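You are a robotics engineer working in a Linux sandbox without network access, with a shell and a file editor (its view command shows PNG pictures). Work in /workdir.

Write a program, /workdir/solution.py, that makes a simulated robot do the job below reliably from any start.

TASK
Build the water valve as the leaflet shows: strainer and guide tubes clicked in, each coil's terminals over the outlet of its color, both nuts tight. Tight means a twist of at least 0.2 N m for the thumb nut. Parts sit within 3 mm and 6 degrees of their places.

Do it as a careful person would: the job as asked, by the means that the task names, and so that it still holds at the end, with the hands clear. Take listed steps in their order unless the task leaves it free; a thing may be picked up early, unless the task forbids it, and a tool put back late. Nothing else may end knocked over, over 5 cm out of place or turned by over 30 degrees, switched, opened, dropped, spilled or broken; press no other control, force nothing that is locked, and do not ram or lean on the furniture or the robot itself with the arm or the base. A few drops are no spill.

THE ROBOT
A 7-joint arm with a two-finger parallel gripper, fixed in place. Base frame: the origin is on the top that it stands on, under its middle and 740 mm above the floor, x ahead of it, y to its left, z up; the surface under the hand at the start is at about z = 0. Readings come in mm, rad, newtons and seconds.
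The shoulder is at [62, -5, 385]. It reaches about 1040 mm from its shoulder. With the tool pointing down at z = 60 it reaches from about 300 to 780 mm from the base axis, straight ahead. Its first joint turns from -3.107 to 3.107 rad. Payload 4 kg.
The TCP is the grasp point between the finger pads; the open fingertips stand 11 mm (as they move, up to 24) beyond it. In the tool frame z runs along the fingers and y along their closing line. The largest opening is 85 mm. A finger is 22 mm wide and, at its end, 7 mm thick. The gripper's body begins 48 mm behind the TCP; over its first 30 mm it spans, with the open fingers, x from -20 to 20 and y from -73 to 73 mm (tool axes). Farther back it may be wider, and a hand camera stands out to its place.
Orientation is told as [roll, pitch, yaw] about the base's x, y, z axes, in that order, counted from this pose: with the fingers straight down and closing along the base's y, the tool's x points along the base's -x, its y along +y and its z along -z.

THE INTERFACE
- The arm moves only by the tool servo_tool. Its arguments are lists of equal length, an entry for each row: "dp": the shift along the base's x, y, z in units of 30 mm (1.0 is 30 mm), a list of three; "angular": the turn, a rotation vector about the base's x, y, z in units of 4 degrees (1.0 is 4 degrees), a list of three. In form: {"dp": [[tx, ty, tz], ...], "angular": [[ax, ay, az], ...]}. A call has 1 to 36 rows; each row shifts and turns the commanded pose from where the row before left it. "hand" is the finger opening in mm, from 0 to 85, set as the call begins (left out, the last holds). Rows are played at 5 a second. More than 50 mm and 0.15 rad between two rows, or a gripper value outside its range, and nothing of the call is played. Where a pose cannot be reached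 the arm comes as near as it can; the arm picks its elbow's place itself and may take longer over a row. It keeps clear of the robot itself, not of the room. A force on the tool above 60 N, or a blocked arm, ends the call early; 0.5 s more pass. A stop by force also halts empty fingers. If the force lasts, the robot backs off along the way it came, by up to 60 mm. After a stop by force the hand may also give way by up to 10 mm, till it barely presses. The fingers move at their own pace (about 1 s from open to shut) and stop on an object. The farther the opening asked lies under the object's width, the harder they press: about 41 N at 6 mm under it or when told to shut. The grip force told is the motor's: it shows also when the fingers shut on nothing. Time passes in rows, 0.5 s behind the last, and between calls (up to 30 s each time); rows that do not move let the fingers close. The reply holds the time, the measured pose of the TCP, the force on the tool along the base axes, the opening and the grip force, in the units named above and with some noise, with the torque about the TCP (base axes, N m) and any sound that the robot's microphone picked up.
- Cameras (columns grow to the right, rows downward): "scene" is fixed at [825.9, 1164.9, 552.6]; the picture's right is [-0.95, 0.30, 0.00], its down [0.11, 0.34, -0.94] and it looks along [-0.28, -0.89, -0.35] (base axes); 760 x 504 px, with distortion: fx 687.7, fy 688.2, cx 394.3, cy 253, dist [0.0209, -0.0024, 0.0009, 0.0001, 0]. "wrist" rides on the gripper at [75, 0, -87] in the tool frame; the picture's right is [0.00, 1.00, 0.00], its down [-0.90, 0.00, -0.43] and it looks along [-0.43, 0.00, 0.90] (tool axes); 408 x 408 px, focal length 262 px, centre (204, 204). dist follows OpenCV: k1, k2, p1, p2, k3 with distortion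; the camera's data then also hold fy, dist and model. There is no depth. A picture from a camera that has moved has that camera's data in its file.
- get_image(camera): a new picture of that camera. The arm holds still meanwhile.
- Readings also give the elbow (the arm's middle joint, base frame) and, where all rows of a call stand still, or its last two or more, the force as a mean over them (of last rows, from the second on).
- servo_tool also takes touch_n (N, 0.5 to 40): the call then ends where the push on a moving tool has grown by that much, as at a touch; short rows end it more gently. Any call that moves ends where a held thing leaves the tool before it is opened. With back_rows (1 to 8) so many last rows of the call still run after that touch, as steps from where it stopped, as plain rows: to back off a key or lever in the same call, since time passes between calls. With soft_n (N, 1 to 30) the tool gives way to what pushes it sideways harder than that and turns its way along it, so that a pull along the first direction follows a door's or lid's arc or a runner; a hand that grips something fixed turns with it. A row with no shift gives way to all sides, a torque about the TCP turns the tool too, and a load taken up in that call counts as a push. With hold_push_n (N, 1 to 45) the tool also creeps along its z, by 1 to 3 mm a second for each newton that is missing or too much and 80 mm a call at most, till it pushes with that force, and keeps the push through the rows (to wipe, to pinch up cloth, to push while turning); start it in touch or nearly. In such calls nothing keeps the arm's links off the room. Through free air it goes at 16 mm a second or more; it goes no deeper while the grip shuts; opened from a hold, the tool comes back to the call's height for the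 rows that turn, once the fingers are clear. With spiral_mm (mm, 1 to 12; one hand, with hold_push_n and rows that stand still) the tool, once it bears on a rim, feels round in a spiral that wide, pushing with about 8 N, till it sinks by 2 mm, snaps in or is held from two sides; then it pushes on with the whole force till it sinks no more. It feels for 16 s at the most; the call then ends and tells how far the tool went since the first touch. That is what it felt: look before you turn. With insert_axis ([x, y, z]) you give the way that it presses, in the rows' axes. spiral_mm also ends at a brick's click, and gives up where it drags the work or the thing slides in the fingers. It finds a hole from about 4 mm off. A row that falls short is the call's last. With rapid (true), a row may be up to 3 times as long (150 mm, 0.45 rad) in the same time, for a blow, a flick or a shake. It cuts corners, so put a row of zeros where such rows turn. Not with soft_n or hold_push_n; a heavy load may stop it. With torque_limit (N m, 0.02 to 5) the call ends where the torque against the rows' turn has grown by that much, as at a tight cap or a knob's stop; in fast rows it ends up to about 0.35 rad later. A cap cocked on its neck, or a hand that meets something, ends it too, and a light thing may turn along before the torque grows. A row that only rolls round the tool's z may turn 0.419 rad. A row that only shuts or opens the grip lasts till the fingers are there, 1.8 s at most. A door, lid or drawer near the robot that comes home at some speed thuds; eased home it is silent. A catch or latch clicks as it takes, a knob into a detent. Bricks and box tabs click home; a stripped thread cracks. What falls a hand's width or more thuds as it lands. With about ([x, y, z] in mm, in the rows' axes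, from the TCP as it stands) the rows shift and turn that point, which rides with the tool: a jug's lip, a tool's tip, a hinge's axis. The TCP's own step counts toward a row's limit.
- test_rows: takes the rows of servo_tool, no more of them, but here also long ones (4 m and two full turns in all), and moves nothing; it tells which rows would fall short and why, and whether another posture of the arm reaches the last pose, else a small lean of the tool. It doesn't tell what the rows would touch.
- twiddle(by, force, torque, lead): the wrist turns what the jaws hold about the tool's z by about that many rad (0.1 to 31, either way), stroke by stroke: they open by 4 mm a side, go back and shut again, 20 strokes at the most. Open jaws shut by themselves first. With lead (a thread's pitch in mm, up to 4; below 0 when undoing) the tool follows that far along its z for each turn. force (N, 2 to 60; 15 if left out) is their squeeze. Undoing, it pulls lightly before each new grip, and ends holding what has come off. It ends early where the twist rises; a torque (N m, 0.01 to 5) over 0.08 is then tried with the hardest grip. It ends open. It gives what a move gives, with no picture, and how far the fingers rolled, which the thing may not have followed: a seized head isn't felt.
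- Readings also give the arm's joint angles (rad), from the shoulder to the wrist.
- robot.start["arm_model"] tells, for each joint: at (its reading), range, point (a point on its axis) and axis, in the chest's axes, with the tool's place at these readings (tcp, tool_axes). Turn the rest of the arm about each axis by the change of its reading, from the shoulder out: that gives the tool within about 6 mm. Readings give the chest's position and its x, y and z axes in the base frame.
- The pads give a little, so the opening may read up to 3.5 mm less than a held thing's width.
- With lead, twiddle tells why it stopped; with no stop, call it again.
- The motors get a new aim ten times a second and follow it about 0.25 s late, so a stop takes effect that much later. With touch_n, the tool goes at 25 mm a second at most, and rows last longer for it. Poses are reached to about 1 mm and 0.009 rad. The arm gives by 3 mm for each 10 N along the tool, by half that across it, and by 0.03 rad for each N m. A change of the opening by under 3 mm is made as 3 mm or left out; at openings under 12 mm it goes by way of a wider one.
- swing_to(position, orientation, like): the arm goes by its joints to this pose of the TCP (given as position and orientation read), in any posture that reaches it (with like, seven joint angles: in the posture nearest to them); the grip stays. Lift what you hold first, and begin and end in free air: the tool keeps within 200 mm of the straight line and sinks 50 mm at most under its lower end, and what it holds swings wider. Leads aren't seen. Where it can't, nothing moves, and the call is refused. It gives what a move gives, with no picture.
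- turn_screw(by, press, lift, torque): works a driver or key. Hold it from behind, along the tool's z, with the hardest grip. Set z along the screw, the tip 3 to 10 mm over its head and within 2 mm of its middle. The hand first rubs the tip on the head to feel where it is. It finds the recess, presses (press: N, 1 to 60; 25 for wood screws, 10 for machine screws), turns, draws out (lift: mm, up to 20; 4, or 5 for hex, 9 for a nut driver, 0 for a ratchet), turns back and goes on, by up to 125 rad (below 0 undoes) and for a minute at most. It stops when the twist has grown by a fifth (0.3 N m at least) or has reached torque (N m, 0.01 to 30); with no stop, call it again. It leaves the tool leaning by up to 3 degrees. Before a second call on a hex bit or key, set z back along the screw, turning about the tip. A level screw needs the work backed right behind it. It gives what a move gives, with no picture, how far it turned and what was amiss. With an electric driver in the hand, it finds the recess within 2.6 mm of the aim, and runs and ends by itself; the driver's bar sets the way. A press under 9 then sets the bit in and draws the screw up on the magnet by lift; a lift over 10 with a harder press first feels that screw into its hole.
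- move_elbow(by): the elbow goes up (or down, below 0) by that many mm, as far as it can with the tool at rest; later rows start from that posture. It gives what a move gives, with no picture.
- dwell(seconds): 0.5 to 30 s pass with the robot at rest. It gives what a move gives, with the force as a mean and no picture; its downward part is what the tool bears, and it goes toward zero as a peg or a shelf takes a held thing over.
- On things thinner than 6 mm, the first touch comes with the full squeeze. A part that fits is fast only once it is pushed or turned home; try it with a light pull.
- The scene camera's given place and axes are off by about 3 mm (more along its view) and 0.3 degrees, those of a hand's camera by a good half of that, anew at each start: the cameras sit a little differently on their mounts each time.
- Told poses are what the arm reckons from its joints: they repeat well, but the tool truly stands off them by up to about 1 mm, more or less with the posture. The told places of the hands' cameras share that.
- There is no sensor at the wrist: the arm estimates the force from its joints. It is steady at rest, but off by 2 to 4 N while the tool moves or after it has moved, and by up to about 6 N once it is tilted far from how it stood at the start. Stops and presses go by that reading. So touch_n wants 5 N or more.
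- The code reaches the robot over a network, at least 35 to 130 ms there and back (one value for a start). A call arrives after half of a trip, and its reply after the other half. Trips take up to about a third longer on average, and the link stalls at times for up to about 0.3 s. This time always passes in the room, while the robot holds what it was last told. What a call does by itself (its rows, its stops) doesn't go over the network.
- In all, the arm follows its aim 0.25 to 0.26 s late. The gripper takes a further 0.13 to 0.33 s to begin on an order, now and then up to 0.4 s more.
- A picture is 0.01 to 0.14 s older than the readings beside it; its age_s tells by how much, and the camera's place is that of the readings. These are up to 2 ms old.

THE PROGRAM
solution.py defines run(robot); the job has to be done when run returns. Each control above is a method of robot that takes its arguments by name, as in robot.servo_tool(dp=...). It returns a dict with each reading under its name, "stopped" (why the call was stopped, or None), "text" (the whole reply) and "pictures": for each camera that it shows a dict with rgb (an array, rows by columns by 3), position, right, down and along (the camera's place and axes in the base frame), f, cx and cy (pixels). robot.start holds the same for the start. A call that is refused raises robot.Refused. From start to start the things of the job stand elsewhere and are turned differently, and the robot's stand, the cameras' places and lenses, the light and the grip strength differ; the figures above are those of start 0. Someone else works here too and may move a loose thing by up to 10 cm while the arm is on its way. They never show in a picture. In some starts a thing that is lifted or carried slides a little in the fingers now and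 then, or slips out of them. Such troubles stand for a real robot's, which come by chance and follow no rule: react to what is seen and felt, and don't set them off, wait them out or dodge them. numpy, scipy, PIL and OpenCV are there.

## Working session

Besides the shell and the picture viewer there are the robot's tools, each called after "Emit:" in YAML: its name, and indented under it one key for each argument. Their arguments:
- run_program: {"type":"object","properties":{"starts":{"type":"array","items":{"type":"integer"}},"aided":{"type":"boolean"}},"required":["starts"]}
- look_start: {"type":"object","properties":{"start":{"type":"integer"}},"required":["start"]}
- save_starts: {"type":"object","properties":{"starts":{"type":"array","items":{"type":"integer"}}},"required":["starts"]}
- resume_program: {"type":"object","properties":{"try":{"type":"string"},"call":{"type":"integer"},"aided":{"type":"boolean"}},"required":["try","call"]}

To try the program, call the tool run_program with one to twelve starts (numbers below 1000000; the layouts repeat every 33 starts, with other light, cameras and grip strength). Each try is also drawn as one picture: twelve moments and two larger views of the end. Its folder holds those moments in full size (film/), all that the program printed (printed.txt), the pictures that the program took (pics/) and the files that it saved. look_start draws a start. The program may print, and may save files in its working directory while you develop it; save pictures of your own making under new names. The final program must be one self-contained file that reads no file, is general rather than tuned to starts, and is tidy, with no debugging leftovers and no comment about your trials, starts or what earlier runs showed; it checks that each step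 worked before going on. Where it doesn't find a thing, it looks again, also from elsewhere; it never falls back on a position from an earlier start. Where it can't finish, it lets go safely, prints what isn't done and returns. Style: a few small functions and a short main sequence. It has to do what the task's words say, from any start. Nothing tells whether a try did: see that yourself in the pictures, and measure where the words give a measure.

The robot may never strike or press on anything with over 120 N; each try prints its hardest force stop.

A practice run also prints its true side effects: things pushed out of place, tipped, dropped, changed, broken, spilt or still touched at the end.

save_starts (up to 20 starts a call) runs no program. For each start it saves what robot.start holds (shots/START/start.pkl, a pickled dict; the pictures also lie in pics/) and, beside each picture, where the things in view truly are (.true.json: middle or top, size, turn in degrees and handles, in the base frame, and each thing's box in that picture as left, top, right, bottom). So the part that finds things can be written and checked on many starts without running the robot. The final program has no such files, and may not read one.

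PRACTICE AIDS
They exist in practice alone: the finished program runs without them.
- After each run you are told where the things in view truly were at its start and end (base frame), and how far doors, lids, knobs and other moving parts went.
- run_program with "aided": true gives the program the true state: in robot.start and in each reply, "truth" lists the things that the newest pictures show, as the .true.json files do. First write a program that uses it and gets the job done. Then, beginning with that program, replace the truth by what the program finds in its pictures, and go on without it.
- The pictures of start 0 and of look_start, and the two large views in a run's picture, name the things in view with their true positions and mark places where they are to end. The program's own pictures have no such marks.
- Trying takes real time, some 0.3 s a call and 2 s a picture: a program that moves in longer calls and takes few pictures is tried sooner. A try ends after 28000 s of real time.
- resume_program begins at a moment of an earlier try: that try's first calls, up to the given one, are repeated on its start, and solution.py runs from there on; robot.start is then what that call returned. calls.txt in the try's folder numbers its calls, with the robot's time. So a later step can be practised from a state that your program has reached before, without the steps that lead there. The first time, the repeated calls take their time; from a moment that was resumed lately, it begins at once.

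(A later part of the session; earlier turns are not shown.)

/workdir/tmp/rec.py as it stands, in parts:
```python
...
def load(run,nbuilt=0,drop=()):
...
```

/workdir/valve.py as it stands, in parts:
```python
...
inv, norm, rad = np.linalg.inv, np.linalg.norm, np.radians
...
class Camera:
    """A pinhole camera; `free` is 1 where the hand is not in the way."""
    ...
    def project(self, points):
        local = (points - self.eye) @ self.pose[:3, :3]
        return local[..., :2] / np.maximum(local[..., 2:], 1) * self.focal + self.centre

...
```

Emit:
run_program:
  starts: [1023,1024,1025,1026,1027,1028,1030,1031,1032,1033,1034,1035]

```text
start 1023: the program ran to its end; ended at 521 s after 254 calls; force stops 0; side effects: none; picture: runs/031_start1023/film.png
truly, at the start (base frame, mm): diaphragm middle [486.0, 94.0, 8.0], turned -96.0 degrees; valve plunger middle [392.0, 190.0, 17.0], turned -34.0 degrees; blue coil middle [414.0, -177.0, 14.0], turned 140.0 degrees; diaphragm middle [762.0, 233.0, 8.0], turned 114.0 degrees; valve plunger middle [585.0, 12.0, 17.0], turned -168.0 degrees; green coil middle [262.0, -48.0, 14.0], turned 143.0 degrees; diaphragm middle [342.0, 199.0, 8.0], turned 69.0 degrees; valve plunger middle [593.0, 297.0, 17.0], turned 1.0 degrees; brown coil middle [364.0, -413.0, 14.0], turned -119.0 degrees; coil yoke middle [215.0, -207.0, 7.0], turned 75.0 degrees; guide tube middle [367.0, 119.0, 12.0], turned -122.0 degrees; guide tube middle [734.0, 64.0, 12.0], turned 141.0 degrees; guide tube middle [576.0, 232.0, 12.0], turned -17.0 degrees; thumb nut middle [313.0, -275.0, 9.0], turned -61.0 degrees; thumb nut middle [185.0, -359.0, 9.0], turned 85.0 degrees; inlet strainer middle [309.0, 30.0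, 14.0], turned -166.0 degrees
truly, at the end (base frame, mm): diaphragm middle [557.0, 232.0, 14.0], turned 136.0 degrees; valve plunger middle [392.0, 190.0, 17.0], turned -34.0 degrees; blue coil middle [414.0, -177.0, 14.0], turned 140.0 degrees; diaphragm middle [385.0, -31.0, 38.0], turned 112.0 degrees; valve plunger middle [585.0, 12.0, 17.0], turned -168.0 degrees; green coil middle [262.0, -48.0, 14.0], turned 143.0 degrees; diaphragm middle [417.0, 1.0, 38.0], turned 27.0 degrees; valve plunger middle [593.0, 297.0, 17.0], turned 1.0 degrees; brown coil middle [364.0, -413.0, 14.0], turned -119.0 degrees; coil yoke middle [215.0, -207.0, 7.0], turned 75.0 degrees; guide tube middle [367.0, 119.0, 12.0], turned -122.0 degrees; guide tube middle [734.0, 64.0, 12.0], turned 141.0 degrees; guide tube middle [576.0, 232.0, 12.0], turned -17.0 degrees; thumb nut middle [313.0, -275.0, 9.0], turned -61.0 degrees; thumb nut middle [185.0, -359.0, 9.0], turned 85.0 degrees; inlet strainer middle [422.0, -68.0, 37.0], turned 165.0 degrees
the diaphragm slipped out of the fingers
the fingers did not close on the diaphragm
stopping: no diaphragm was found
not done: diaphragm, plunger, plunger, plunger, tube, tube, tube, blue coil, green coil, brown coil, yoke, nut, nut

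start 1024: the program ran to its end; ended at 1188 s after 453 calls; force stops 0; side effects: none; picture: runs/031_start1024/film.png
truly, at the start (base frame, mm): diaphragm middle [348.0, 2.0, 8.0], turned 50.0 degrees; valve plunger middle [680.0, 40.0, 17.0], turned -8.0 degrees; blue coil middle [234.0, -311.0, 14.0], turned 161.0 degrees; diaphragm middle [405.0, 237.0, 8.0], turned 47.0 degrees; valve plunger middle [377.0, 49.0, 17.0], turned 45.0 degrees; green coil middle [155.0, -405.0, 14.0], turned -57.0 degrees; diaphragm middle [568.0, -72.0, 8.0], turned 43.0 degrees; valve plunger middle [368.0, 89.0, 17.0], turned -108.0 degrees; brown coil middle [184.0, -26.0, 14.0], turned -150.0 degrees; coil yoke middle [53.0, -312.0, 7.0], turned -119.0 degrees; guide tube middle [613.0, 124.0, 12.0], turned -76.0 degrees; guide tube middle [428.0, -140.0, 12.0], turned 68.0 degrees; guide tube middle [692.0, -118.0, 12.0], turned 164.0 degrees; thumb nut middle [382.0, -245.0, 9.0], turned -15.0 degrees; thumb nut middle [290.0, -288.0, 9.0], turned -110.0 degrees; inlet strainer middle [334.0, 197.0, 14.0], turned 135.0 degrees
truly, at the end (base frame, mm): blue coil middle [309.0, -103.0, 62.0], turned -134.0 degrees; green coil middle [277.0, -136.0, 62.0], turned -137.0 degrees; brown coil middle [244.0, -168.0, 62.0], turned -134.0 degrees; coil yoke middle [280.0, -138.0, 84.0], turned -135.0 degrees; guide tube middle [247.0, -170.0, 58.0], turned -103.0 degrees; guide tube middle [312.0, -105.0, 58.0], turned 160.0 degrees; guide tube middle [279.0, -138.0, 58.0], turned 37.0 degrees; thumb nut middle [339.0, -78.0, 88.0], turned 23.0 degrees; thumb nut middle [220.0, -197.0, 88.0], turned -122.0 degrees; inlet strainer middle [316.0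, -175.0, 37.0], turned 78.0 degrees; leaflet middle [474.0, -352.0, 133.0], turned -134.0 degrees; plunger holder middle [499.0, 25.0, 8.0], turned -135.0 degrees
the tube slipped out of the fingers
the tube slipped out of the fingers
the valve is built

start 1025: the program ran to its end; ended at 1652 s after 612 calls; force stops 0; side effects: none; picture: runs/031_start1025/film.png
truly, at the start (base frame, mm): diaphragm middle [162.0, 618.0, 8.0], turned -167.0 degrees; valve plunger middle [260.0, 656.0, 17.0], turned -35.0 degrees; blue coil middle [498.0, -5.0, 14.0], turned 32.0 degrees; diaphragm middle [132.0, 363.0, 8.0], turned 64.0 degrees; valve plunger middle [352.0, 755.0, 17.0], turned -112.0 degrees; green coil middle [177.0, 107.0, 14.0], turned -106.0 degrees; diaphragm middle [375.0, 495.0, 8.0], turned 167.0 degrees; valve plunger middle [476.0, 575.0, 17.0], turned 148.0 degrees; brown coil middle [403.0, 239.0, 14.0], turned 125.0 degrees; coil yoke middle [317.0, 36.0, 7.0], turned -88.0 degrees; guide tube middle [409.0, 400.0, 12.0], turned -30.0 degrees; guide tube middle [106.0, 543.0, 12.0], turned 36.0 degrees; guide tube middle [293.0, 815.0, 12.0], turned 124.0 degrees; thumb nut middle [368.0, 24.0, 9.0], turned -6.0 degrees; thumb nut middle [206.0, -49.0, 9.0], turned 79.0 degrees; inlet strainer middle [420.0, 479.0, 14.0], turned -171.0 degrees
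truly, at the end (base frame, mm): blue coil middle [291.0, 396.0, 62.0], turned -90.0 degrees; green coil middle [292.0, 350.0, 62.0], turned -90.0 degrees; brown coil middle [292.0, 305.0, 62.0], turned -91.0 degrees; coil yoke middle [296.0, 350.0, 84.0], turned -90.0 degrees; guide tube middle [295.0, 396.0, 58.0], turned 150.0 degrees; guide tube middle [295.0, 350.0, 58.0], turned 60.0 degrees; guide tube middle [295.0, 304.0, 58.0], turned 136.0 degrees; thumb nut middle [295.0, 434.0, 88.0], turned 55.0 degrees; thumb nut middle [295.0, 266.0, 88.0], turned 61.0 degrees; inlet strainer middle [347.0, 350.0, 37.0], turned -177.0 degrees; leaflet middle [574.0, 319.0, 133.0], turned -94.0 degrees; plunger holder middle [335.0, 620.0, 8.0], turned -90.0 degrees
the fingers did not close on the diaphragm
the plunger does not sit right
the brown coil slipped out of the fingers
the brown coil slipped out of the fingers
the brown coil slipped out of the fingers
the valve is built

start 1026: the program ran to its end; ended at 957 s after 351 calls; force stops 0; side effects: none; picture: runs/031_start1026/film.png
truly, at the start (base frame, mm): diaphragm middle [456.0, 86.0, 8.0], turned -87.0 degrees; valve plunger middle [466.0, -45.0, 17.0], turned 161.0 degrees; blue coil middle [227.0, -26.0, 14.0], turned -81.0 degrees; diaphragm middle [688.0, 82.0, 8.0], turned -111.0 degrees; valve plunger middle [311.0, -151.0, 20.0], turned -159.0 degrees; green coil middle [256.0, -301.0, 14.0], turned -23.0 degrees; diaphragm middle [689.0, -68.0, 8.0], turned -7.0 degrees; valve plunger middle [241.0, -230.0, 17.0], turned -125.0 degrees; brown coil middle [443.0, -143.0, 14.0], turned 172.0 degrees; coil yoke middle [50.0, -260.0, 7.0], turned -126.0 degrees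; guide tube middle [645.0, 192.0, 12.0], turned -82.0 degrees; guide tube middle [533.0, -67.0, 12.0], turned -146.0 degrees; guide tube middle [455.0, 215.0, 12.0], turned -173.0 degrees; thumb nut middle [178.0, -344.0, 9.0], turned 138.0 degrees; thumb nut middle [420.0, -203.0, 9.0], turned 79.0 degrees; inlet strainer middle [397.0, 57.0, 14.0], turned 137.0 degrees
truly, at the end (base frame, mm): blue coil middle [345.0, -67.0, 62.0], turned -136.0 degrees; green coil middle [312.0, -100.0, 62.0], turned -135.0 degrees; brown coil middle [279.0, -133.0, 62.0], turned -135.0 degrees; coil yoke middle [314.0, -103.0, 84.0], turned -135.0 degrees; guide tube middle [282.0, -135.0, 58.0], turned -61.0 degrees; guide tube middle [347.0, -70.0, 58.0], turned 75.0 degrees; guide tube middle [315.0, -103.0, 58.0], turned 92.0 degrees; thumb nut middle [255.0, -162.0, 88.0], turned -177.0 degrees; thumb nut middle [374.0, -43.0, 88.0], turned 125.0 degrees; inlet strainer middle [351.0, -139.0, 37.0], turned 59.0 degrees; leaflet middle [515.0, -303.0, 133.0], turned -135.0 degrees; plunger holder middle [534.0, 60.0, 8.0], turned -135.0 degrees
the valve is built

start 1027: the program ran to its end; ended at 1094 s after 408 calls; force stops 0; side effects: none; picture: runs/031_start1027/film.png
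truly, at the start (base frame, mm): diaphragm middle [421.0, -193.0, 8.0], turned 26.0 degrees; valve plunger middle [621.0, 16.0, 17.0], turned -50.0 degrees; blue coil middle [272.0, 7.0, 14.0], turned 136.0 degrees; diaphragm middle [374.0, 10.0, 8.0], turned 104.0 degrees; valve plunger middle [581.0, 2.0, 17.0], turned 158.0 degrees; green coil middle [240.0, -315.0, 14.0], turned 138.0 degrees; diaphragm middle [513.0, -66.0, 8.0], turned 110.0 degrees; valve plunger middle [680.0, -58.0, 17.0], turned -16.0 degrees; brown coil middle [193.0, -65.0, 14.0], turned 13.0 degrees; coil yoke middle [139.0, -286.0, 7.0], turned -110.0 degrees; guide tube middle [475.0, -135.0, 12.0], turned -41.0 degrees; guide tube middle [517.0, 262.0, 12.0], turned -120.0 degrees; guide tube middle [238.0, 167.0, 12.0], turned 110.0 degrees; thumb nut middle [64.0, -403.0, 9.0], turned 64.0 degrees; thumb nut middle [255.0, -402.0, 9.0], turned 108.0 degrees; inlet strainer middle [650.0, 71.0, 14.0], turned 86.0 degrees
truly, at the end (base frame, mm): blue coil middle [345.0, -67.0, 62.0], turned -136.0 degrees; green coil middle [313.0, -100.0, 62.0], turned -136.0 degrees; brown coil middle [280.0, -132.0, 62.0], turned -135.0 degrees; coil yoke middle [315.0, -102.0, 83.0], turned -135.0 degrees; guide tube middle [347.0, -70.0, 58.0], turned -46.0 degrees; guide tube middle [282.0, -135.0, 58.0], turned 107.0 degrees; guide tube middle [315.0, -102.0, 58.0], turned 28.0 degrees; thumb nut middle [255.0, -162.0, 88.0], turned 178.0 degrees; thumb nut middle [374.0, -43.0, 88.0], turned 98.0 degrees; inlet strainer middle [351.0, -139.0, 37.0], turned 54.0 degrees; leaflet middle [504.0, -303.0, 133.0], turned -137.0 degrees; plunger holder middle [534.0, 60.0, 8.0], turned -135.0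 degrees
the diaphragm slipped out of the fingers
the nut slipped out of the fingers
the valve is built

start 1028: the program ran to its end; ended at 990 s after 350 calls; force stops 0; side effects: none; picture: runs/031_start1028/film.png
truly, at the start (base frame, mm): diaphragm middle [738.0, 3.0, 8.0], turned -42.0 degrees; valve plunger middle [468.0, 280.0, 17.0], turned -92.0 degrees; blue coil middle [352.0, 60.0, 14.0], turned 133.0 degrees; diaphragm middle [758.0, 200.0, 8.0], turned -73.0 degrees; valve plunger middle [501.0, 66.0, 17.0], turned 2.0 degrees; green coil middle [300.0, -180.0, 14.0], turned 96.0 degrees; diaphragm middle [695.0, 85.0, 8.0], turned -61.0 degrees; valve plunger middle [768.0, 88.0, 17.0], turned -99.0 degrees; brown coil middle [562.0, -24.0, 14.0], turned -176.0 degrees; coil yoke middle [116.0, -259.0, 7.0], turned 12.0 degrees; guide tube middle [597.0, 220.0, 12.0], turned 143.0 degrees; guide tube middle [502.0, 216.0, 12.0], turned -152.0 degrees; guide tube middle [422.0, 160.0, 12.0], turned -165.0 degrees; thumb nut middle [374.0, -168.0, 9.0], turned -161.0 degrees; thumb nut middle [317.0, -392.0, 9.0], turned 9.0 degrees; inlet strainer middle [497.0, -115.0, 14.0], turned 40.0 degrees
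truly, at the end (base frame, mm): blue coil middle [416.0, 3.0, 62.0], turned -137.0 degrees; green coil middle [383.0, -29.0, 62.0], turned -135.0 degrees; brown coil middle [351.0, -61.0, 62.0], turned -137.0 degrees; coil yoke middle [385.0, -31.0, 83.0], turned 45.0 degrees; guide tube middle [353.0, -64.0, 58.0], turned 78.0 degrees; guide tube middle [385.0, -32.0, 58.0], turned 92.0 degrees; guide tube middle [418.0, 1.0, 58.0], turned 121.0 degrees; thumb nut middle [445.0, 28.0, 88.0], turned -120.0 degrees; thumb nut middle [326.0, -91.0, 88.0], turned 69.0 degrees; inlet strainer middle [422.0, -68.0, 37.0], turned 36.0 degrees; leaflet middle [586.0, -232.0, 133.0], turned -135.0 degrees; plunger holder middle [605.0, 131.0, 8.0], turned -135.0 degrees
the valve is built

start 1030: the program ran to its end; ended at 1021 s after 370 calls; force stops 0; side effects: none; picture: runs/031_start1030/film.png
truly, at the start (base frame, mm): diaphragm middle [577.0, -57.0, 8.0], turned 65.0 degrees; valve plunger middle [551.0, 196.0, 17.0], turned 41.0 degrees; blue coil middle [286.0, 17.0, 14.0], turned -37.0 degrees; diaphragm middle [301.0, 82.0, 8.0], turned 173.0 degrees; valve plunger middle [520.0, -34.0, 17.0], turned 59.0 degrees; green coil middle [151.0, -421.0, 14.0], turned 92.0 degrees; diaphragm middle [471.0, -153.0, 8.0], turned 19.0 degrees; valve plunger middle [612.0, 64.0, 17.0], turned 144.0 degrees; brown coil middle [391.0, -200.0, 14.0], turned 141.0 degrees; coil yoke middle [179.0, -219.0, 7.0], turned 72.0 degrees; guide tube middle [672.0, 208.0, 12.0], turned -119.0 degrees; guide tube middle [674.0, 85.0, 12.0], turned -119.0 degrees; guide tube middle [743.0, 139.0, 12.0], turned 96.0 degrees; thumb nut middle [316.0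, -240.0, 9.0], turned -170.0 degrees; thumb nut middle [253.0, -302.0, 9.0], turned 106.0 degrees; inlet strainer middle [340.0, 33.0, 12.0], turned -137.0 degrees
truly, at the end (base frame, mm): blue coil middle [380.0, -32.0, 62.0], turned -134.0 degrees; green coil middle [348.0, -64.0, 62.0], turned -136.0 degrees; brown coil middle [315.0, -98.0, 62.0], turned -135.0 degrees; coil yoke middle [350.0, -66.0, 84.0], turned 45.0 degrees; guide tube middle [350.0, -67.0, 58.0], turned -64.0 degrees; guide tube middle [383.0, -34.0, 58.0], turned 119.0 degrees; guide tube middle [318.0, -100.0, 58.0], turned 89.0 degrees; thumb nut middle [409.0, -8.0, 88.0], turned -170.0 degrees; thumb nut middle [291.0, -126.0, 88.0], turned 135.0 degrees; inlet strainer middle [387.0, -104.0, 37.0], turned 102.0 degrees; leaflet middle [551.0, -279.0, 133.0], turned -137.0 degrees; plunger holder middle [569.0, 96.0, 8.0], turned -135.0 degrees
the tube is not where it was seen
the valve is built

start 1031: the program ran to its end; ended at 1021 s after 384 calls; force stops 0; side effects: none; picture: runs/031_start1031/film.png
truly, at the start (base frame, mm): diaphragm middle [337.0, 210.0, 8.0], turned 37.0 degrees; valve plunger middle [443.0, 76.0, 20.0], turned 3.0 degrees; blue coil middle [381.0, -223.0, 14.0], turned -49.0 degrees; diaphragm middle [808.0, 202.0, 8.0], turned -43.0 degrees; valve plunger middle [636.0, 274.0, 17.0], turned 72.0 degrees; green coil middle [492.0, -121.0, 14.0], turned -75.0 degrees; diaphragm middle [410.0, 140.0, 8.0], turned 152.0 degrees; valve plunger middle [723.0, 151.0, 17.0], turned -128.0 degrees; brown coil middle [240.0, -178.0, 14.0], turned -115.0 degrees; coil yoke middle [270.0, -380.0, 7.0], turned -82.0 degrees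; guide tube middle [614.0, 15.0, 12.0], turned -156.0 degrees; guide tube middle [805.0, 299.0, 12.0], turned -126.0 degrees; guide tube middle [546.0, 344.0, 12.0], turned -130.0 degrees; thumb nut middle [551.0, -58.0, 9.0], turned 99.0 degrees; thumb nut middle [398.0, -137.0, 9.0], turned -145.0 degrees; inlet strainer middle [551.0, 46.0, 17.0], turned 117.0 degrees
truly, at the end (base frame, mm): blue coil middle [486.0, 74.0, 62.0], turned -134.0 degrees; green coil middle [453.0, 41.0, 62.0], turned -135.0 degrees; brown coil middle [421.0, 9.0, 62.0], turned -135.0 degrees; coil yoke middle [456.0, 39.0, 84.0], turned 45.0 degrees; guide tube middle [489.0, 71.0, 58.0], turned 118.0 degrees; guide tube middle [424.0, 6.0, 58.0], turned -135.0 degrees; guide tube middle [456.0, 39.0, 58.0], turned 105.0 degrees; thumb nut middle [515.0, 98.0, 88.0], turned 96.0 degrees; thumb nut middle [397.0, -21.0, 88.0], turned -133.0 degrees; inlet strainer middle [493.0, 2.0, 37.0], turned 102.0 degrees; leaflet middle [650.0, -172.0, 133.0], turned -135.0 degrees; plunger holder middle [675.0, 202.0, 8.0], turned -135.0 degrees
the plunger slipped out of the fingers
the valve is built

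start 1032: the program ran to its end; ended at 1440 s after 594 calls; force stops 0; side effects: none; picture: runs/031_start1032/film.png
truly, at the start (base frame, mm): diaphragm middle [809.0, 126.0, 8.0], turned 152.0 degrees; valve plunger middle [382.0, 176.0, 17.0], turned -54.0 degrees; blue coil middle [329.0, -130.0, 14.0], turned 128.0 degrees; diaphragm middle [554.0, 353.0, 8.0], turned 93.0 degrees; valve plunger middle [290.0, -24.0, 20.0], turned -113.0 degrees; green coil middle [267.0, -185.0, 14.0], turned -3.0 degrees; diaphragm middle [336.0, 355.0, 8.0], turned 14.0 degrees; valve plunger middle [683.0, 77.0, 17.0], turned 178.0 degrees; brown coil middle [216.0, 140.0, 14.0], turned -118.0 degrees; coil yoke middle [55.0, -254.0, 7.0], turned 176.0 degrees; guide tube middle [640.0, 327.0, 12.0], turned 30.0 degrees; guide tube middle [449.0, 224.0, 12.0], turned -71.0 degrees; guide tube middle [658.0, 196.0, 12.0], turned 179.0 degrees; thumb nut middle [430.0, -64.0, 9.0], turned 57.0 degrees; thumb nut middle [150.0, -100.0, 9.0], turned -152.0 degrees; inlet strainer middle [505.0, 323.0, 14.0], turned 124.0 degrees
truly, at the end (base frame, mm): blue coil middle [345.0, 73.0, 62.0], turned -135.0 degrees; green coil middle [312.0, 42.0, 62.0], turned -133.0 degrees; brown coil middle [280.0, 9.0, 62.0], turned -133.0 degrees; coil yoke middle [315.0, 39.0, 83.0], turned -135.0 degrees; guide tube middle [282.0, 6.0, 58.0], turned -121.0 degrees; guide tube middle [347.0, 71.0, 58.0], turned -180.0 degrees; guide tube middle [315.0, 39.0, 58.0], turned 125.0 degrees; thumb nut middle [374.0, 98.0, 88.0], turned 28.0 degrees; thumb nut middle [255.0, -21.0, 88.0], turned -160.0 degrees; inlet strainer middle [351.0, 2.0, 37.0],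 turned 96.0 degrees; leaflet middle [518.0, -174.0, 133.0], turned -135.0 degrees; plunger holder middle [534.0, 202.0, 8.0], turned -135.0 degrees
there is no way to get at the diaphragm
the diaphragm slipped out of the fingers
the diaphragm slipped out of the fingers
the fingers did not close on the diaphragm
there is no clear way for the hand
the tube slipped out of the fingers
the brown coil slipped out of the fingers
the valve is built

start 1033: the program ran to its end; ended at 998 s after 358 calls; force stops 0; side effects: none; picture: runs/031_start1033/film.png
truly, at the start (base frame, mm): diaphragm middle [586.0, 69.0, 8.0], turned 135.0 degrees; valve plunger middle [753.0, 201.0, 17.0], turned 62.0 degrees; blue coil middle [121.0, -165.0, 14.0], turned -136.0 degrees; diaphragm middle [515.0, 382.0, 8.0], turned -44.0 degrees; valve plunger middle [672.0, 110.0, 17.0], turned -158.0 degrees; green coil middle [103.0, -313.0, 14.0], turned 28.0 degrees; diaphragm middle [561.0, 349.0, 8.0], turned 167.0 degrees; valve plunger middle [496.0, -41.0, 17.0], turned 40.0 degrees; brown coil middle [446.0, -90.0, 14.0], turned 141.0 degrees; coil yoke middle [255.0, -147.0, 7.0], turned -148.0 degrees; guide tube middle [518.0, 17.0, 12.0], turned 146.0 degrees; guide tube middle [789.0, 61.0, 12.0], turned -78.0 degrees; guide tube middle [718.0, 289.0, 12.0], turned -76.0 degrees; thumb nut middle [184.0, -334.0, 9.0], turned -89.0 degrees; thumb nut middle [260.0, -309.0, 9.0], turned -153.0 degrees; inlet strainer middle [371.0, 152.0, 14.0], turned -62.0 degrees
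truly, at the end (base frame, mm): blue coil middle [415.0, 74.0, 62.0], turned -137.0 degrees; green coil middle [383.0, 41.0, 62.0], turned -135.0 degrees; brown coil middle [350.0, 9.0, 62.0], turned -135.0 degrees; coil yoke middle [386.0, 39.0, 84.0], turned -135.0 degrees; guide tube middle [418.0, 72.0, 58.0], turned 103.0 degrees; guide tube middle [353.0, 7.0, 58.0], turned 14.0 degrees; guide tube middle [385.0, 39.0, 58.0], turned -45.0 degrees; thumb nut middle [326.0, -20.0, 88.0], turned 32.0 degrees; thumb nut middle [445.0, 98.0, 88.0], turned -80.0 degrees; inlet strainer middle [422.0, 2.0, 37.0], turned -92.0 degrees; leaflet middle [595.0, -138.0, 133.0], turned -134.0 degrees; plunger holder middle [604.0, 202.0, 8.0], turned -135.0 degrees
the valve is built

start 1034: the program ran to its end; ended at 1026 s after 374 calls; force stops 0; side effects: none; picture: runs/031_start1034/film.png
truly, at the start (base frame, mm): diaphragm middle [544.0, -183.0, 8.0], turned -159.0 degrees; valve plunger middle [511.0, -224.0, 17.0], turned -105.0 degrees; blue coil middle [120.0, -340.0, 14.0], turned 119.0 degrees; diaphragm middle [236.0, -179.0, 8.0], turned -176.0 degrees; valve plunger middle [787.0, -412.0, 17.0], turned 43.0 degrees; green coil middle [-19.0, -337.0, 14.0], turned 143.0 degrees; diaphragm middle [618.0, -411.0, 8.0], turned 171.0 degrees; valve plunger middle [488.0, -385.0, 17.0], turned 139.0 degrees; brown coil middle [275.0, -415.0, 14.0], turned -3.0 degrees; coil yoke middle [64.0, -270.0, 7.0], turned -178.0 degrees; guide tube middle [684.0, -529.0, 12.0], turned 143.0 degrees; guide tube middle [408.0, -110.0, 12.0], turned 37.0 degrees; guide tube middle [753.0, -185.0, 12.0], turned -106.0 degrees; thumb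 nut middle [155.0, -407.0, 9.0], turned -76.0 degrees; thumb nut middle [74.0, -474.0, 9.0], turned -130.0 degrees; inlet strainer middle [793.0, -320.0, 14.0], turned -48.0 degrees
truly, at the end (base frame, mm): blue coil middle [396.0, -292.0, 62.0], turned 179.0 degrees; green coil middle [350.0, -292.0, 62.0], turned -178.0 degrees; brown coil middle [304.0, -292.0, 62.0], turned -179.0 degrees; coil yoke middle [350.0, -296.0, 84.0], turned 180.0 degrees; guide tube middle [350.0, -295.0, 58.0], turned 79.0 degrees; guide tube middle [396.0, -295.0, 58.0], turned -30.0 degrees; guide tube middle [304.0, -295.0, 58.0], turned -71.0 degrees; thumb nut middle [434.0, -295.0, 88.0], turned 0.0 degrees; thumb nut middle [266.0, -295.0, 88.0], turned -106.0 degrees; inlet strainer middle [350.0, -347.0, 37.0], turned -90.0 degrees; leaflet middle [383.0, -579.0, 133.0], turned 179.0 degrees; plunger holder middle [620.0, -335.0, 8.0], turned -180.0 degrees
the fingers did not close on the diaphragm
the valve is built

start 1035: the program ran to its end; ended at 1214 s after 453 calls; force stops 0; side effects: none; picture: runs/031_start1035/film.png
truly, at the start (base frame, mm): diaphragm middle [190.0, 264.0, 8.0], turned 142.0 degrees; valve plunger middle [151.0, 613.0, 17.0], turned 179.0 degrees; blue coil middle [348.0, 0.0, 14.0], turned 162.0 degrees; diaphragm middle [275.0, 414.0, 8.0], turned -90.0 degrees; valve plunger middle [282.0, 326.0, 20.0], turned 57.0 degrees; green coil middle [385.0, 77.0, 14.0], turned -18.0 degrees; diaphragm middle [218.0, 674.0, 8.0], turned 168.0 degrees; valve plunger middle [498.0, 572.0, 17.0], turned -136.0 degrees; brown coil middle [172.0, 103.0, 14.0], turned -69.0 degrees; coil yoke middle [507.0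, -41.0, 7.0], turned -36.0 degrees; guide tube middle [253.0, 590.0, 12.0], turned 142.0 degrees; guide tube middle [403.0, 245.0, 12.0], turned 40.0 degrees; guide tube middle [421.0, 665.0, 12.0], turned -126.0 degrees; thumb nut middle [277.0, 73.0, 9.0], turned -21.0 degrees; thumb nut middle [158.0, -49.0, 9.0], turned 125.0 degrees; inlet strainer middle [385.0, 356.0, 14.0], turned 53.0 degrees
truly, at the end (base frame, mm): blue coil middle [291.0, 296.0, 62.0], turned -91.0 degrees; green coil middle [291.0, 250.0, 62.0], turned -90.0 degrees; brown coil middle [291.0, 204.0, 62.0], turned -91.0 degrees; coil yoke middle [295.0, 251.0, 83.0], turned 90.0 degrees; guide tube middle [295.0, 250.0, 58.0], turned 136.0 degrees; guide tube middle [295.0, 296.0, 58.0], turned 129.0 degrees; guide tube middle [295.0, 204.0, 58.0], turned 170.0 degrees; thumb nut middle [295.0, 334.0, 88.0], turned -29.0 degrees; thumb nut middle [295.0, 166.0, 88.0], turned 101.0 degrees; inlet strainer middle [347.0, 250.0, 37.0], turned 43.0 degrees; leaflet middle [570.0, 268.0, 133.0], turned -87.0 degrees; plunger holder middle [335.0, 520.0, 8.0], turned -90.0 degrees
the valve is built
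```

View /workdir/runs/031_start1023/film.png

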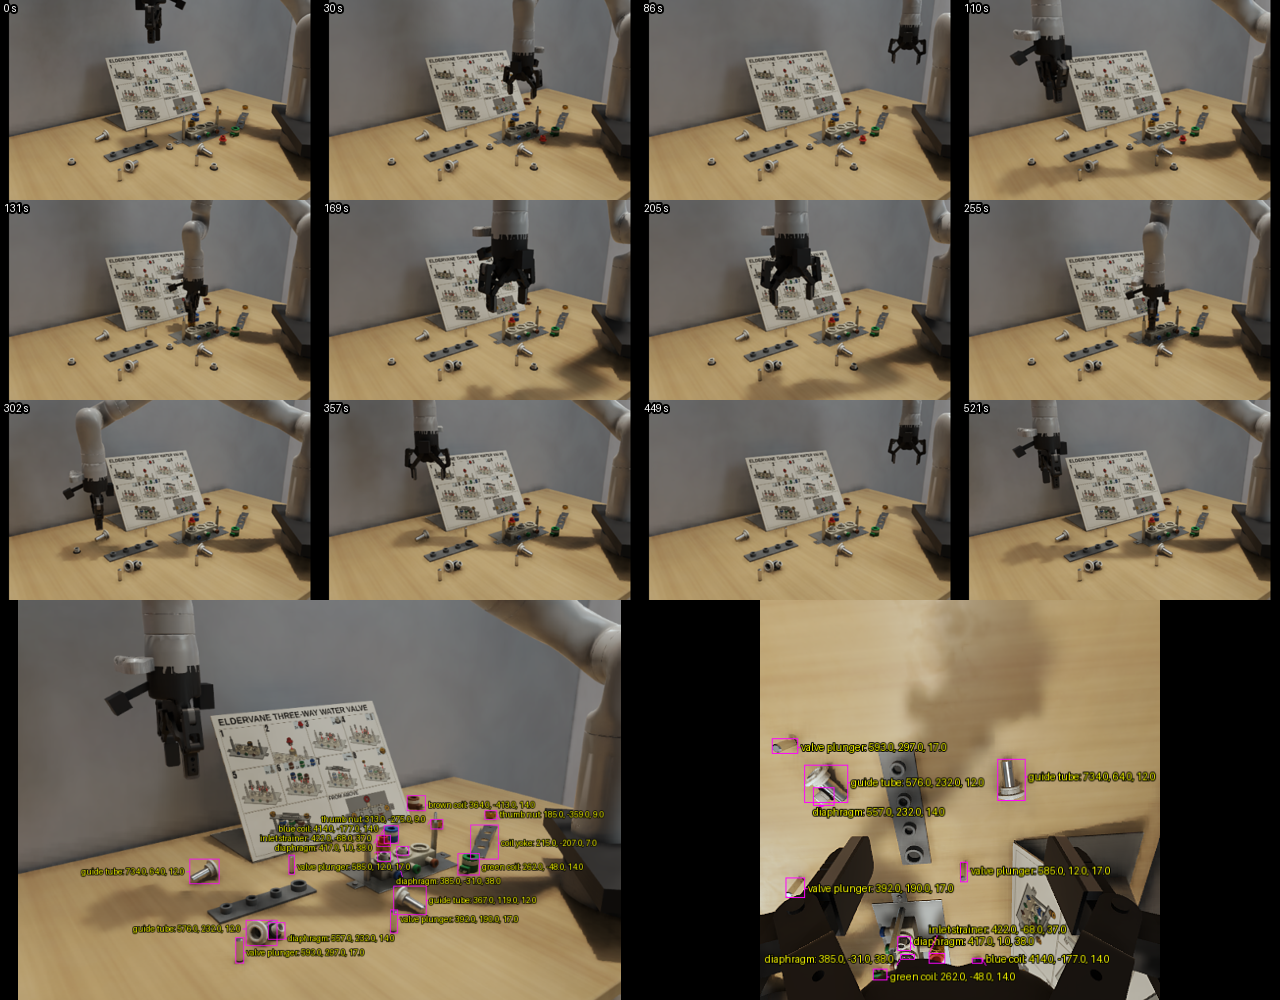

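```bash
cd /workdir; ls runs/031_start1023/pics | grep png | tr '\n' ' '; sed -n 95,256p runs/031_start1023/calls.txt | cut -c1-150 | awk 'NR%1==0' | head -90; cat tmp/mont.py; cat tmp/r3.py
```

```text
000_scene.png 000_wrist.png 004_wrist.png 008_wrist.png 012_wrist.png 013_wrist.png 018_wrist.png 023_wrist.png 027_wrist.png 032_wrist.png 036_wrist.png 039_wrist.png 045_wrist.png 051_wrist.png 064_wrist.png 072_wrist.png 075_wrist.png 079_wrist.png 082_wrist.png 086_wrist.png 090_wrist.png 094_wrist.png 097_wrist.png 101_wrist.png 104_wrist.png 108_wrist.png 111_wrist.png 112_wrist.png 116_wrist.png 120_wrist.png 123_wrist.png 128_wrist.png 133_wrist.png 139_wrist.png 140_wrist.png 144_wrist.png 149_wrist.png 156_wrist.png 160_wrist.png 163_wrist.png 166_wrist.png 169_wrist.png 174_wrist.png 179_wrist.png 185_wrist.png 186_wrist.png 187_wrist.png 191_wrist.png 195_wrist.png 198_wrist.png 201_wrist.png 207_wrist.png 210_wrist.png 213_wrist.png 216_wrist.png 220_wrist.png 223_wrist.png 226_wrist.png 229_wrist.png 234_wrist.png 237_wrist.png 240_wrist.png 241_wrist.png 245_wrist.png 248_wrist.png 253_wrist.png 256_wrist.png 259_wrist.png 262_wrist.png 266_wrist.png 269_wrist.png 272_wrist.png 275_wrist.png 279_wrist.png 282_wrist.png 285_wrist.png 288_wrist.png 95 222.2 s get_image
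96 228.8 s swing_to
97 229.6 s servo_tool
98 229.7 s get_image
99 235.9 s swing_to
100 236.6 s servo_tool
101 236.7 s get_image
102 240.5 s servo_tool
103 241.9 s swing_to
104 242.8 s servo_tool
105 242.9 s get_image
106 244.4 s servo_tool
107 246.5 s servo_tool
108 248.4 s servo_tool
109 251.8 s servo_tool
110 251.9 s get_image
111 252.9 s servo_tool
112 253.8 s servo_tool
113 255.0 s servo_tool
114 256.0 s servo_tool
115 256.0 s get_image
116 256.6 s get_image
117 260.6 s servo_tool
118 264.7 s swing_to
119 266.2 s servo_tool
120 266.2 s get_image
121 269.6 s servo_tool
122 271.2 s swing_to
123 272.3 s servo_tool
124 272.4 s get_image
125 273.9 s servo_tool
126 276.0 s servo_tool
127 277.4 s servo_tool
128 278.2 s servo_tool
129 279.7 s servo_tool
130 280.7 s servo_tool
131 281.0 s get_image
132 284.1 s swing_to
133 285.4 s servo_tool
134 285.4 s get_image
135 288.0 s swing_to
136 288.8 s servo_tool
137 288.9 s get_image
138 292.2 s swing_to
139 293.8 s servo_tool
140 293.8 s get_image
141 296.6 s swing_to
142 297.4 s servo_tool
143 297.5 s get_image
144 301.5 s servo_tool
145 303.1 s swing_to
146 303.9 s servo_tool
147 303.9 s get_image
148 305.1 s servo_tool
149 307.2 s servo_tool
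150 308.6 s servo_tool
151 314.9 s servo_tool
152 314.9 s get_image
153 316.0 s servo_tool
154 316.9 s servo_tool
155 318.3 s servo_tool
156 319.3 s servo_tool
157 319.5 s get_image
158 320.1 s get_image
159 323.6 s get_image
160 327.8 s servo_tool
161 331.6 s swing_to
162 333.0 s servo_tool
163 333.0 s get_image
164 338.1 s swing_to
165 338.9 s servo_tool
166 339.0 s get_image
167 344.1 s swing_to
168 344.8 s servo_tool
169 344.9 s get_image
170 347.2 s swing_to
171 347.9 s servo_tool
172 348.0 s get_image
173 350.4 s servo_tool
174 353.0 s swing_to
175 355.7 s swing_to
176 356.6 s servo_tool
177 356.7 s get_image
178 362.3 s swing_to
179 363.1 s servo_tool
180 363.2 s get_image
181 368.3 s swing_to
182 369.1 s servo_tool
183 369.1 s get_image
184 373.9 s swing_to
import os,sys,cv2,numpy as np,glob
run=sys.argv[1]; ns=[int(x) for x in sys.argv[2].split(',')]
x0,y0,x1,y1=[int(v) for v in sys.argv[3].split(',')] if len(sys.argv)>3 else (0,0,408,408)
z=float(sys.argv[4]) if len(sys.argv)>4 else 1; cols=int(sys.argv[5]) if len(sys.argv)>5 else 4
ims=[]
for n in ns:
    im=cv2.imread(f'/workdir/runs/{run}/pics/{n:03d}_wrist.png')[y0:y1,x0:x1]
    im=(255*(im/255.)**float(os.environ.get("G",1))).astype(np.uint8); im=cv2.resize(im,None,fx=z,fy=z,interpolation=cv2.INTER_CUBIC); cv2.putText(im,str(n),(4,16),0,0.55,(0,255,255),2); ims.append(im)
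while len(ims)%cols: ims.append(0*ims[0])
cv2.imwrite('/workdir/tmp/a.png',np.vstack([np.hstack(ims[i:i+cols]) for i in range(0,len(ims),cols)]))
from rec import *
import sys
import os
run=sys.argv[1]; r=Rec(run); ns=sorted(int(os.path.basename(f)[:-10]) for f in glob.glob(f'runs/{run}/pics/*_wrist.png'))[1:]
b=r.set_up(ns[:3]); print(b.valve.middle,b.room[0].middle)
for n in ns[3:int(sys.argv[2])]: b.take_in(r.view(n))
show(b)
pickle.dump((r.arm.offset,r.arm.wood,b.valve.pose,b.room[0].pose,[(t.kind,t.pose,t.evidence) for t in b.guesses]),open(f'tmp/s_{run}.pkl','wb'))
```

```bash
cd /workdir; export PYTHONPATH=$PYTHONPATH:tmp; cat > tmp/crop.py <<'E'
from rec import *
import sys,os
run=sys.argv[1]; pt=np.array([float(x) for x in sys.argv[2].split(',')]); lo=int(sys.argv[3]); hi=int(sys.argv[4]) if len(sys.argv)>4 else 9999
ims=[]
for f in sorted(glob.glob(f'runs/{run}/pics/*_wrist.png')):
    n=int(os.path.basename(f)[:-10])
    if not lo<=n<=hi: continue
    p=json.load(open(f[:-3]+'json')); p['rgb']=im=cv2.imread(f); c=Camera(p)
    u,v=c.project(pt); d=norm(c.eye-pt)
    if 15<u<393 and 15<v<393 and d<340:
        h=int(45*262/d); im=cv2.copyMakeBorder(im,200,200,200,200,0)[int(v)+200-h:int(v)+200+h,int(u)+200-h:int(u)+200+h]
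        im=cv2.resize((255*(im/255.)**0.7).astype(np.uint8),(240,240),interpolation=cv2.INTER_CUBIC); cv2.putText(im,f'{n} d{d:.0f}',(4,16),0,0.5,(0,255,255),1); ims.append(im)
ims=ims[:15]
while len(ims)%5: ims.append(0*ims[0])
cv2.imwrite('tmp/a.png',np.vstack([np.hstack(ims[i:i+5]) for i in range(0,len(ims),5)]))
E
python tmp/crop.py 031_start1023 560,232,14 60
```

```text
(no output)
```

View /workdir/tmp/a.png

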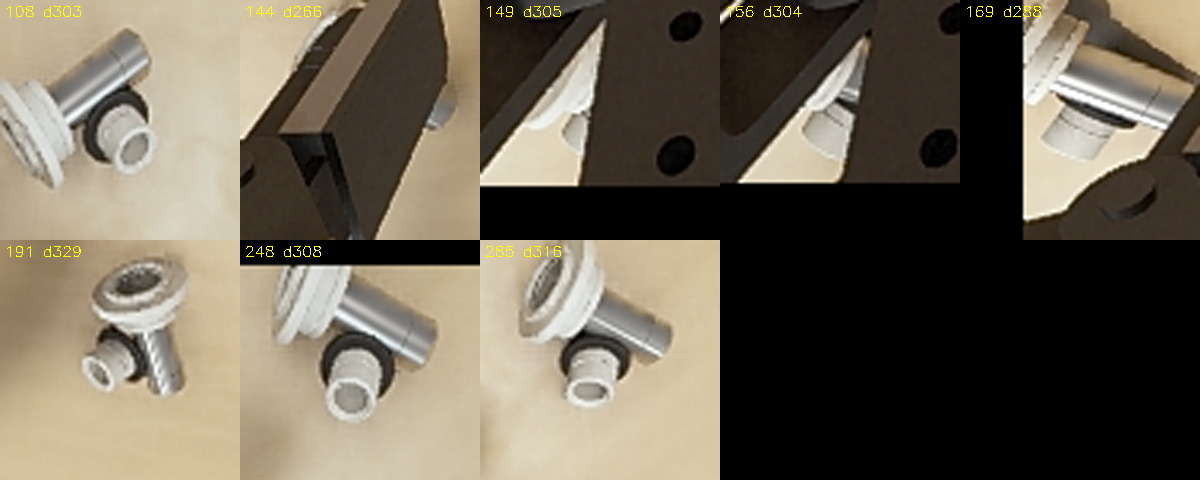

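```bash
cd /workdir; export PYTHONPATH=$PYTHONPATH:tmp; G=0.8 python tmp/mont.py 031_start1023 120,123,128,133,139,140,144,149 0,0,408,408 0.75 4; sed -n 40,75p runs/031_start1034/calls.txt | awk '{printf "%s:%s:%s ",$1,$2,substr($4,1,5)}'; echo; cat runs/031_start1034/printed.txt | tail -3; ls runs/031_start1034
```

```text
40:125.9:servo 41:128.0:swing 42:128.8:servo 43:128.9:get_i 44:130.1:servo 45:132.2:servo 46:134.1:servo 47:139.9:servo 48:140.0:get_i 49:141.2:servo 50:142.7:servo 51:144.5:servo 52:145.3:servo 53:146.1:servo 54:146.9:servo 55:148.1:servo 56:149.1:servo 57:150.6:servo 58:152.4:swing 59:153.6:servo 60:153.7:get_i 61:154.6:servo 62:156.8:servo 63:158.2:servo 64:161.6:servo 65:161.7:get_i 66:162.8:servo 67:163.8:servo 68:165.2:servo 69:166.2:servo 70:166.3:get_i 71:168.0:servo 72:170.4:swing 73:171.6:servo 74:171.9:get_i 75:172.8:servo 
the fingers did not close on the diaphragm
the valve is built
calls.txt
film
film.png
pics
printed.txt
solution.py
```

View /workdir/tmp/a.png

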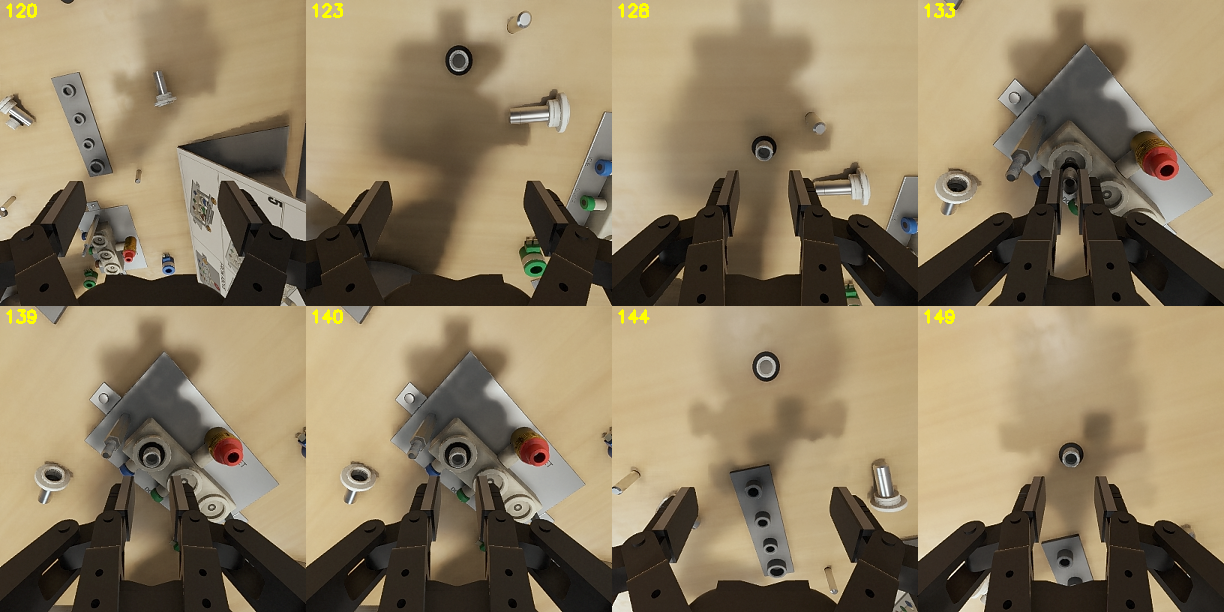

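```bash
cd /workdir; cat > tmp/calls.py <<'E'
import sys,glob,os
def calls(run):
    pics=iter(sorted(int(os.path.basename(f)[:-10]) for f in glob.glob(f'/workdir/runs/{run}/pics/*.png'))[2:])
    out=[];last=0
    for l in open(f'/workdir/runs/{run}/calls.txt'):
        w=l.split()
        if not w or not w[0].isdigit(): continue
        t=float(w[1]); k=w[3]
        out.append((int(w[0]),t,t-last,k,next(pics,None) if k=='get_image' else None)); last=t
    return out
if __name__=='__main__':
    a,b=int(sys.argv[2]),int(sys.argv[3])
    print(' '.join((f'\n[{n} pic{p}]' if p else f'{"W" if k=="swing_to" else "T" if k=="twiddle" else ""}{d:.1f}') for n,t,d,k,p in calls(sys.argv[1]) if a<=n<=b))
E
python tmp/calls.py 031_start1023 40 135; python tmp/calls.py 031_start1034 40 130
```

```text
1.0 1.5 1.8 0.8 0.7 0.8 1.2 0.9 1.6 W1.8 1.1 
[51 pic64] 1.0 2.3 1.3 2.7 1.2 
[57 pic72] W4.6 1.2 
[60 pic75] W4.3 0.8 
[63 pic79] W4.6 0.8 
[66 pic82] W6.3 0.8 
[69 pic86] W3.8 W3.1 0.8 
[73 pic90] W3.3 0.8 
[76 pic94] W5.0 0.7 
[79 pic97] W7.3 0.8 
[82 pic101] W5.4 0.8 
[85 pic104] W3.4 0.8 
[88 pic108] W7.8 0.8 
[91 pic111] 
[92 pic112] W4.6 0.8 
[95 pic116] W6.6 0.8 
[98 pic120] W6.2 0.7 
[101 pic123] 3.8 W1.4 0.9 
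[105 pic128] 1.5 2.1 1.9 3.4 
[110 pic133] 1.0 0.9 1.2 1.0 
[115 pic139] 
[116 pic140] 4.0 W4.1 1.5 
[120 pic144] 3.4 W1.6 1.1 
[124 pic149] 1.5 2.1 1.4 0.8 1.5 1.0 
[131 pic156] W3.1 1.3 
[134 pic160] W2.6
2.5 W2.1 0.8 
[43 pic55] 1.2 2.1 1.9 5.8 
[48 pic62] 1.2 1.5 1.8 0.8 0.8 0.8 1.2 1.0 1.5 W1.8 1.2 
[60 pic75] 0.9 2.2 1.4 3.4 
[65 pic81] 1.1 1.0 1.4 1.0 
[70 pic87] 1.7 W2.4 1.2 
[74 pic91] 0.9 2.2 1.2 0.8 1.2 1.0 
[81 pic99] W4.9 1.3 
[84 pic103] 1.4 2.1 1.2 4.6 
[89 pic109] 1.1 0.9 1.2 1.2 
[94 pic114] 1.8 W2.6 1.2 
[98 pic118] 0.9 2.1 1.4 5.1 
[103 pic124] 1.2 0.9 1.8 1.0 
[108 pic130] W3.4 1.3 
[111 pic133] 1.1 2.2 2.1 2.9 
[116 pic139] 1.1 1.1 1.2 1.1 2.5 1.2 1.2 1.0 
[125 pic149] 1.4 W1.4 1.2 
[129 pic153] 1.0
```

```bash
cd /workdir; export PYTHONPATH=$PYTHONPATH:tmp; cat devlog.py | head -60; ls runs/*/log.pkl | wc -l; ls runs/*/log.pkl | tail -3
```

```text
"""dev wrapper: logs all calls and replies to log.pkl in the run folder"""
import pickle, time
class Logged:
    def __init__(s,robot,limit=1500):
        s._r=robot; s.start=robot.start; s.Refused=robot.Refused; s._f=open('log.pkl','wb'); s.n=0; s._limit=limit; s._t0=time.time()
        s._put('start',{},robot.start)
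    def _put(s,name,kw,r):
        r=dict(r); r['pictures']={c:{k:v for k,v in p.items()} for c,p in r.get('pictures',{}).items()}
        pickle.dump((s.n,name,kw,r,time.time()-s._t0),s._f); s._f.flush()
    def refused(s,name): pass
    def note(s,tag,**data):
        pickle.dump((s.n,'note',dict(tag=tag,**data),{},time.time()-s._t0),s._f); s._f.flush()
    def __getattr__(s,name):
        def call(**kw):
            if s.n>=s._limit: raise SystemExit('dev call limit')
            try: r=getattr(s._r,name)(**kw)
            except s.Refused:
                s.note('refused',name=name,kw=kw); s.refused(name); raise
            s.n+=1; s._put(name,kw,r); return r
        return call
def read(run):
    import glob
    f=open((glob.glob(f'/workdir/runs/{run}/log.pkl')+glob.glob(f'/workdir/runs/{run}*/log.pkl'))[0],'rb'); out=[]
    while True:
        try: out.append(pickle.load(f))
        except EOFError: return out
84
runs/026_start212/log.pkl
runs/026_start213/log.pkl
runs/026_start214/log.pkl
```

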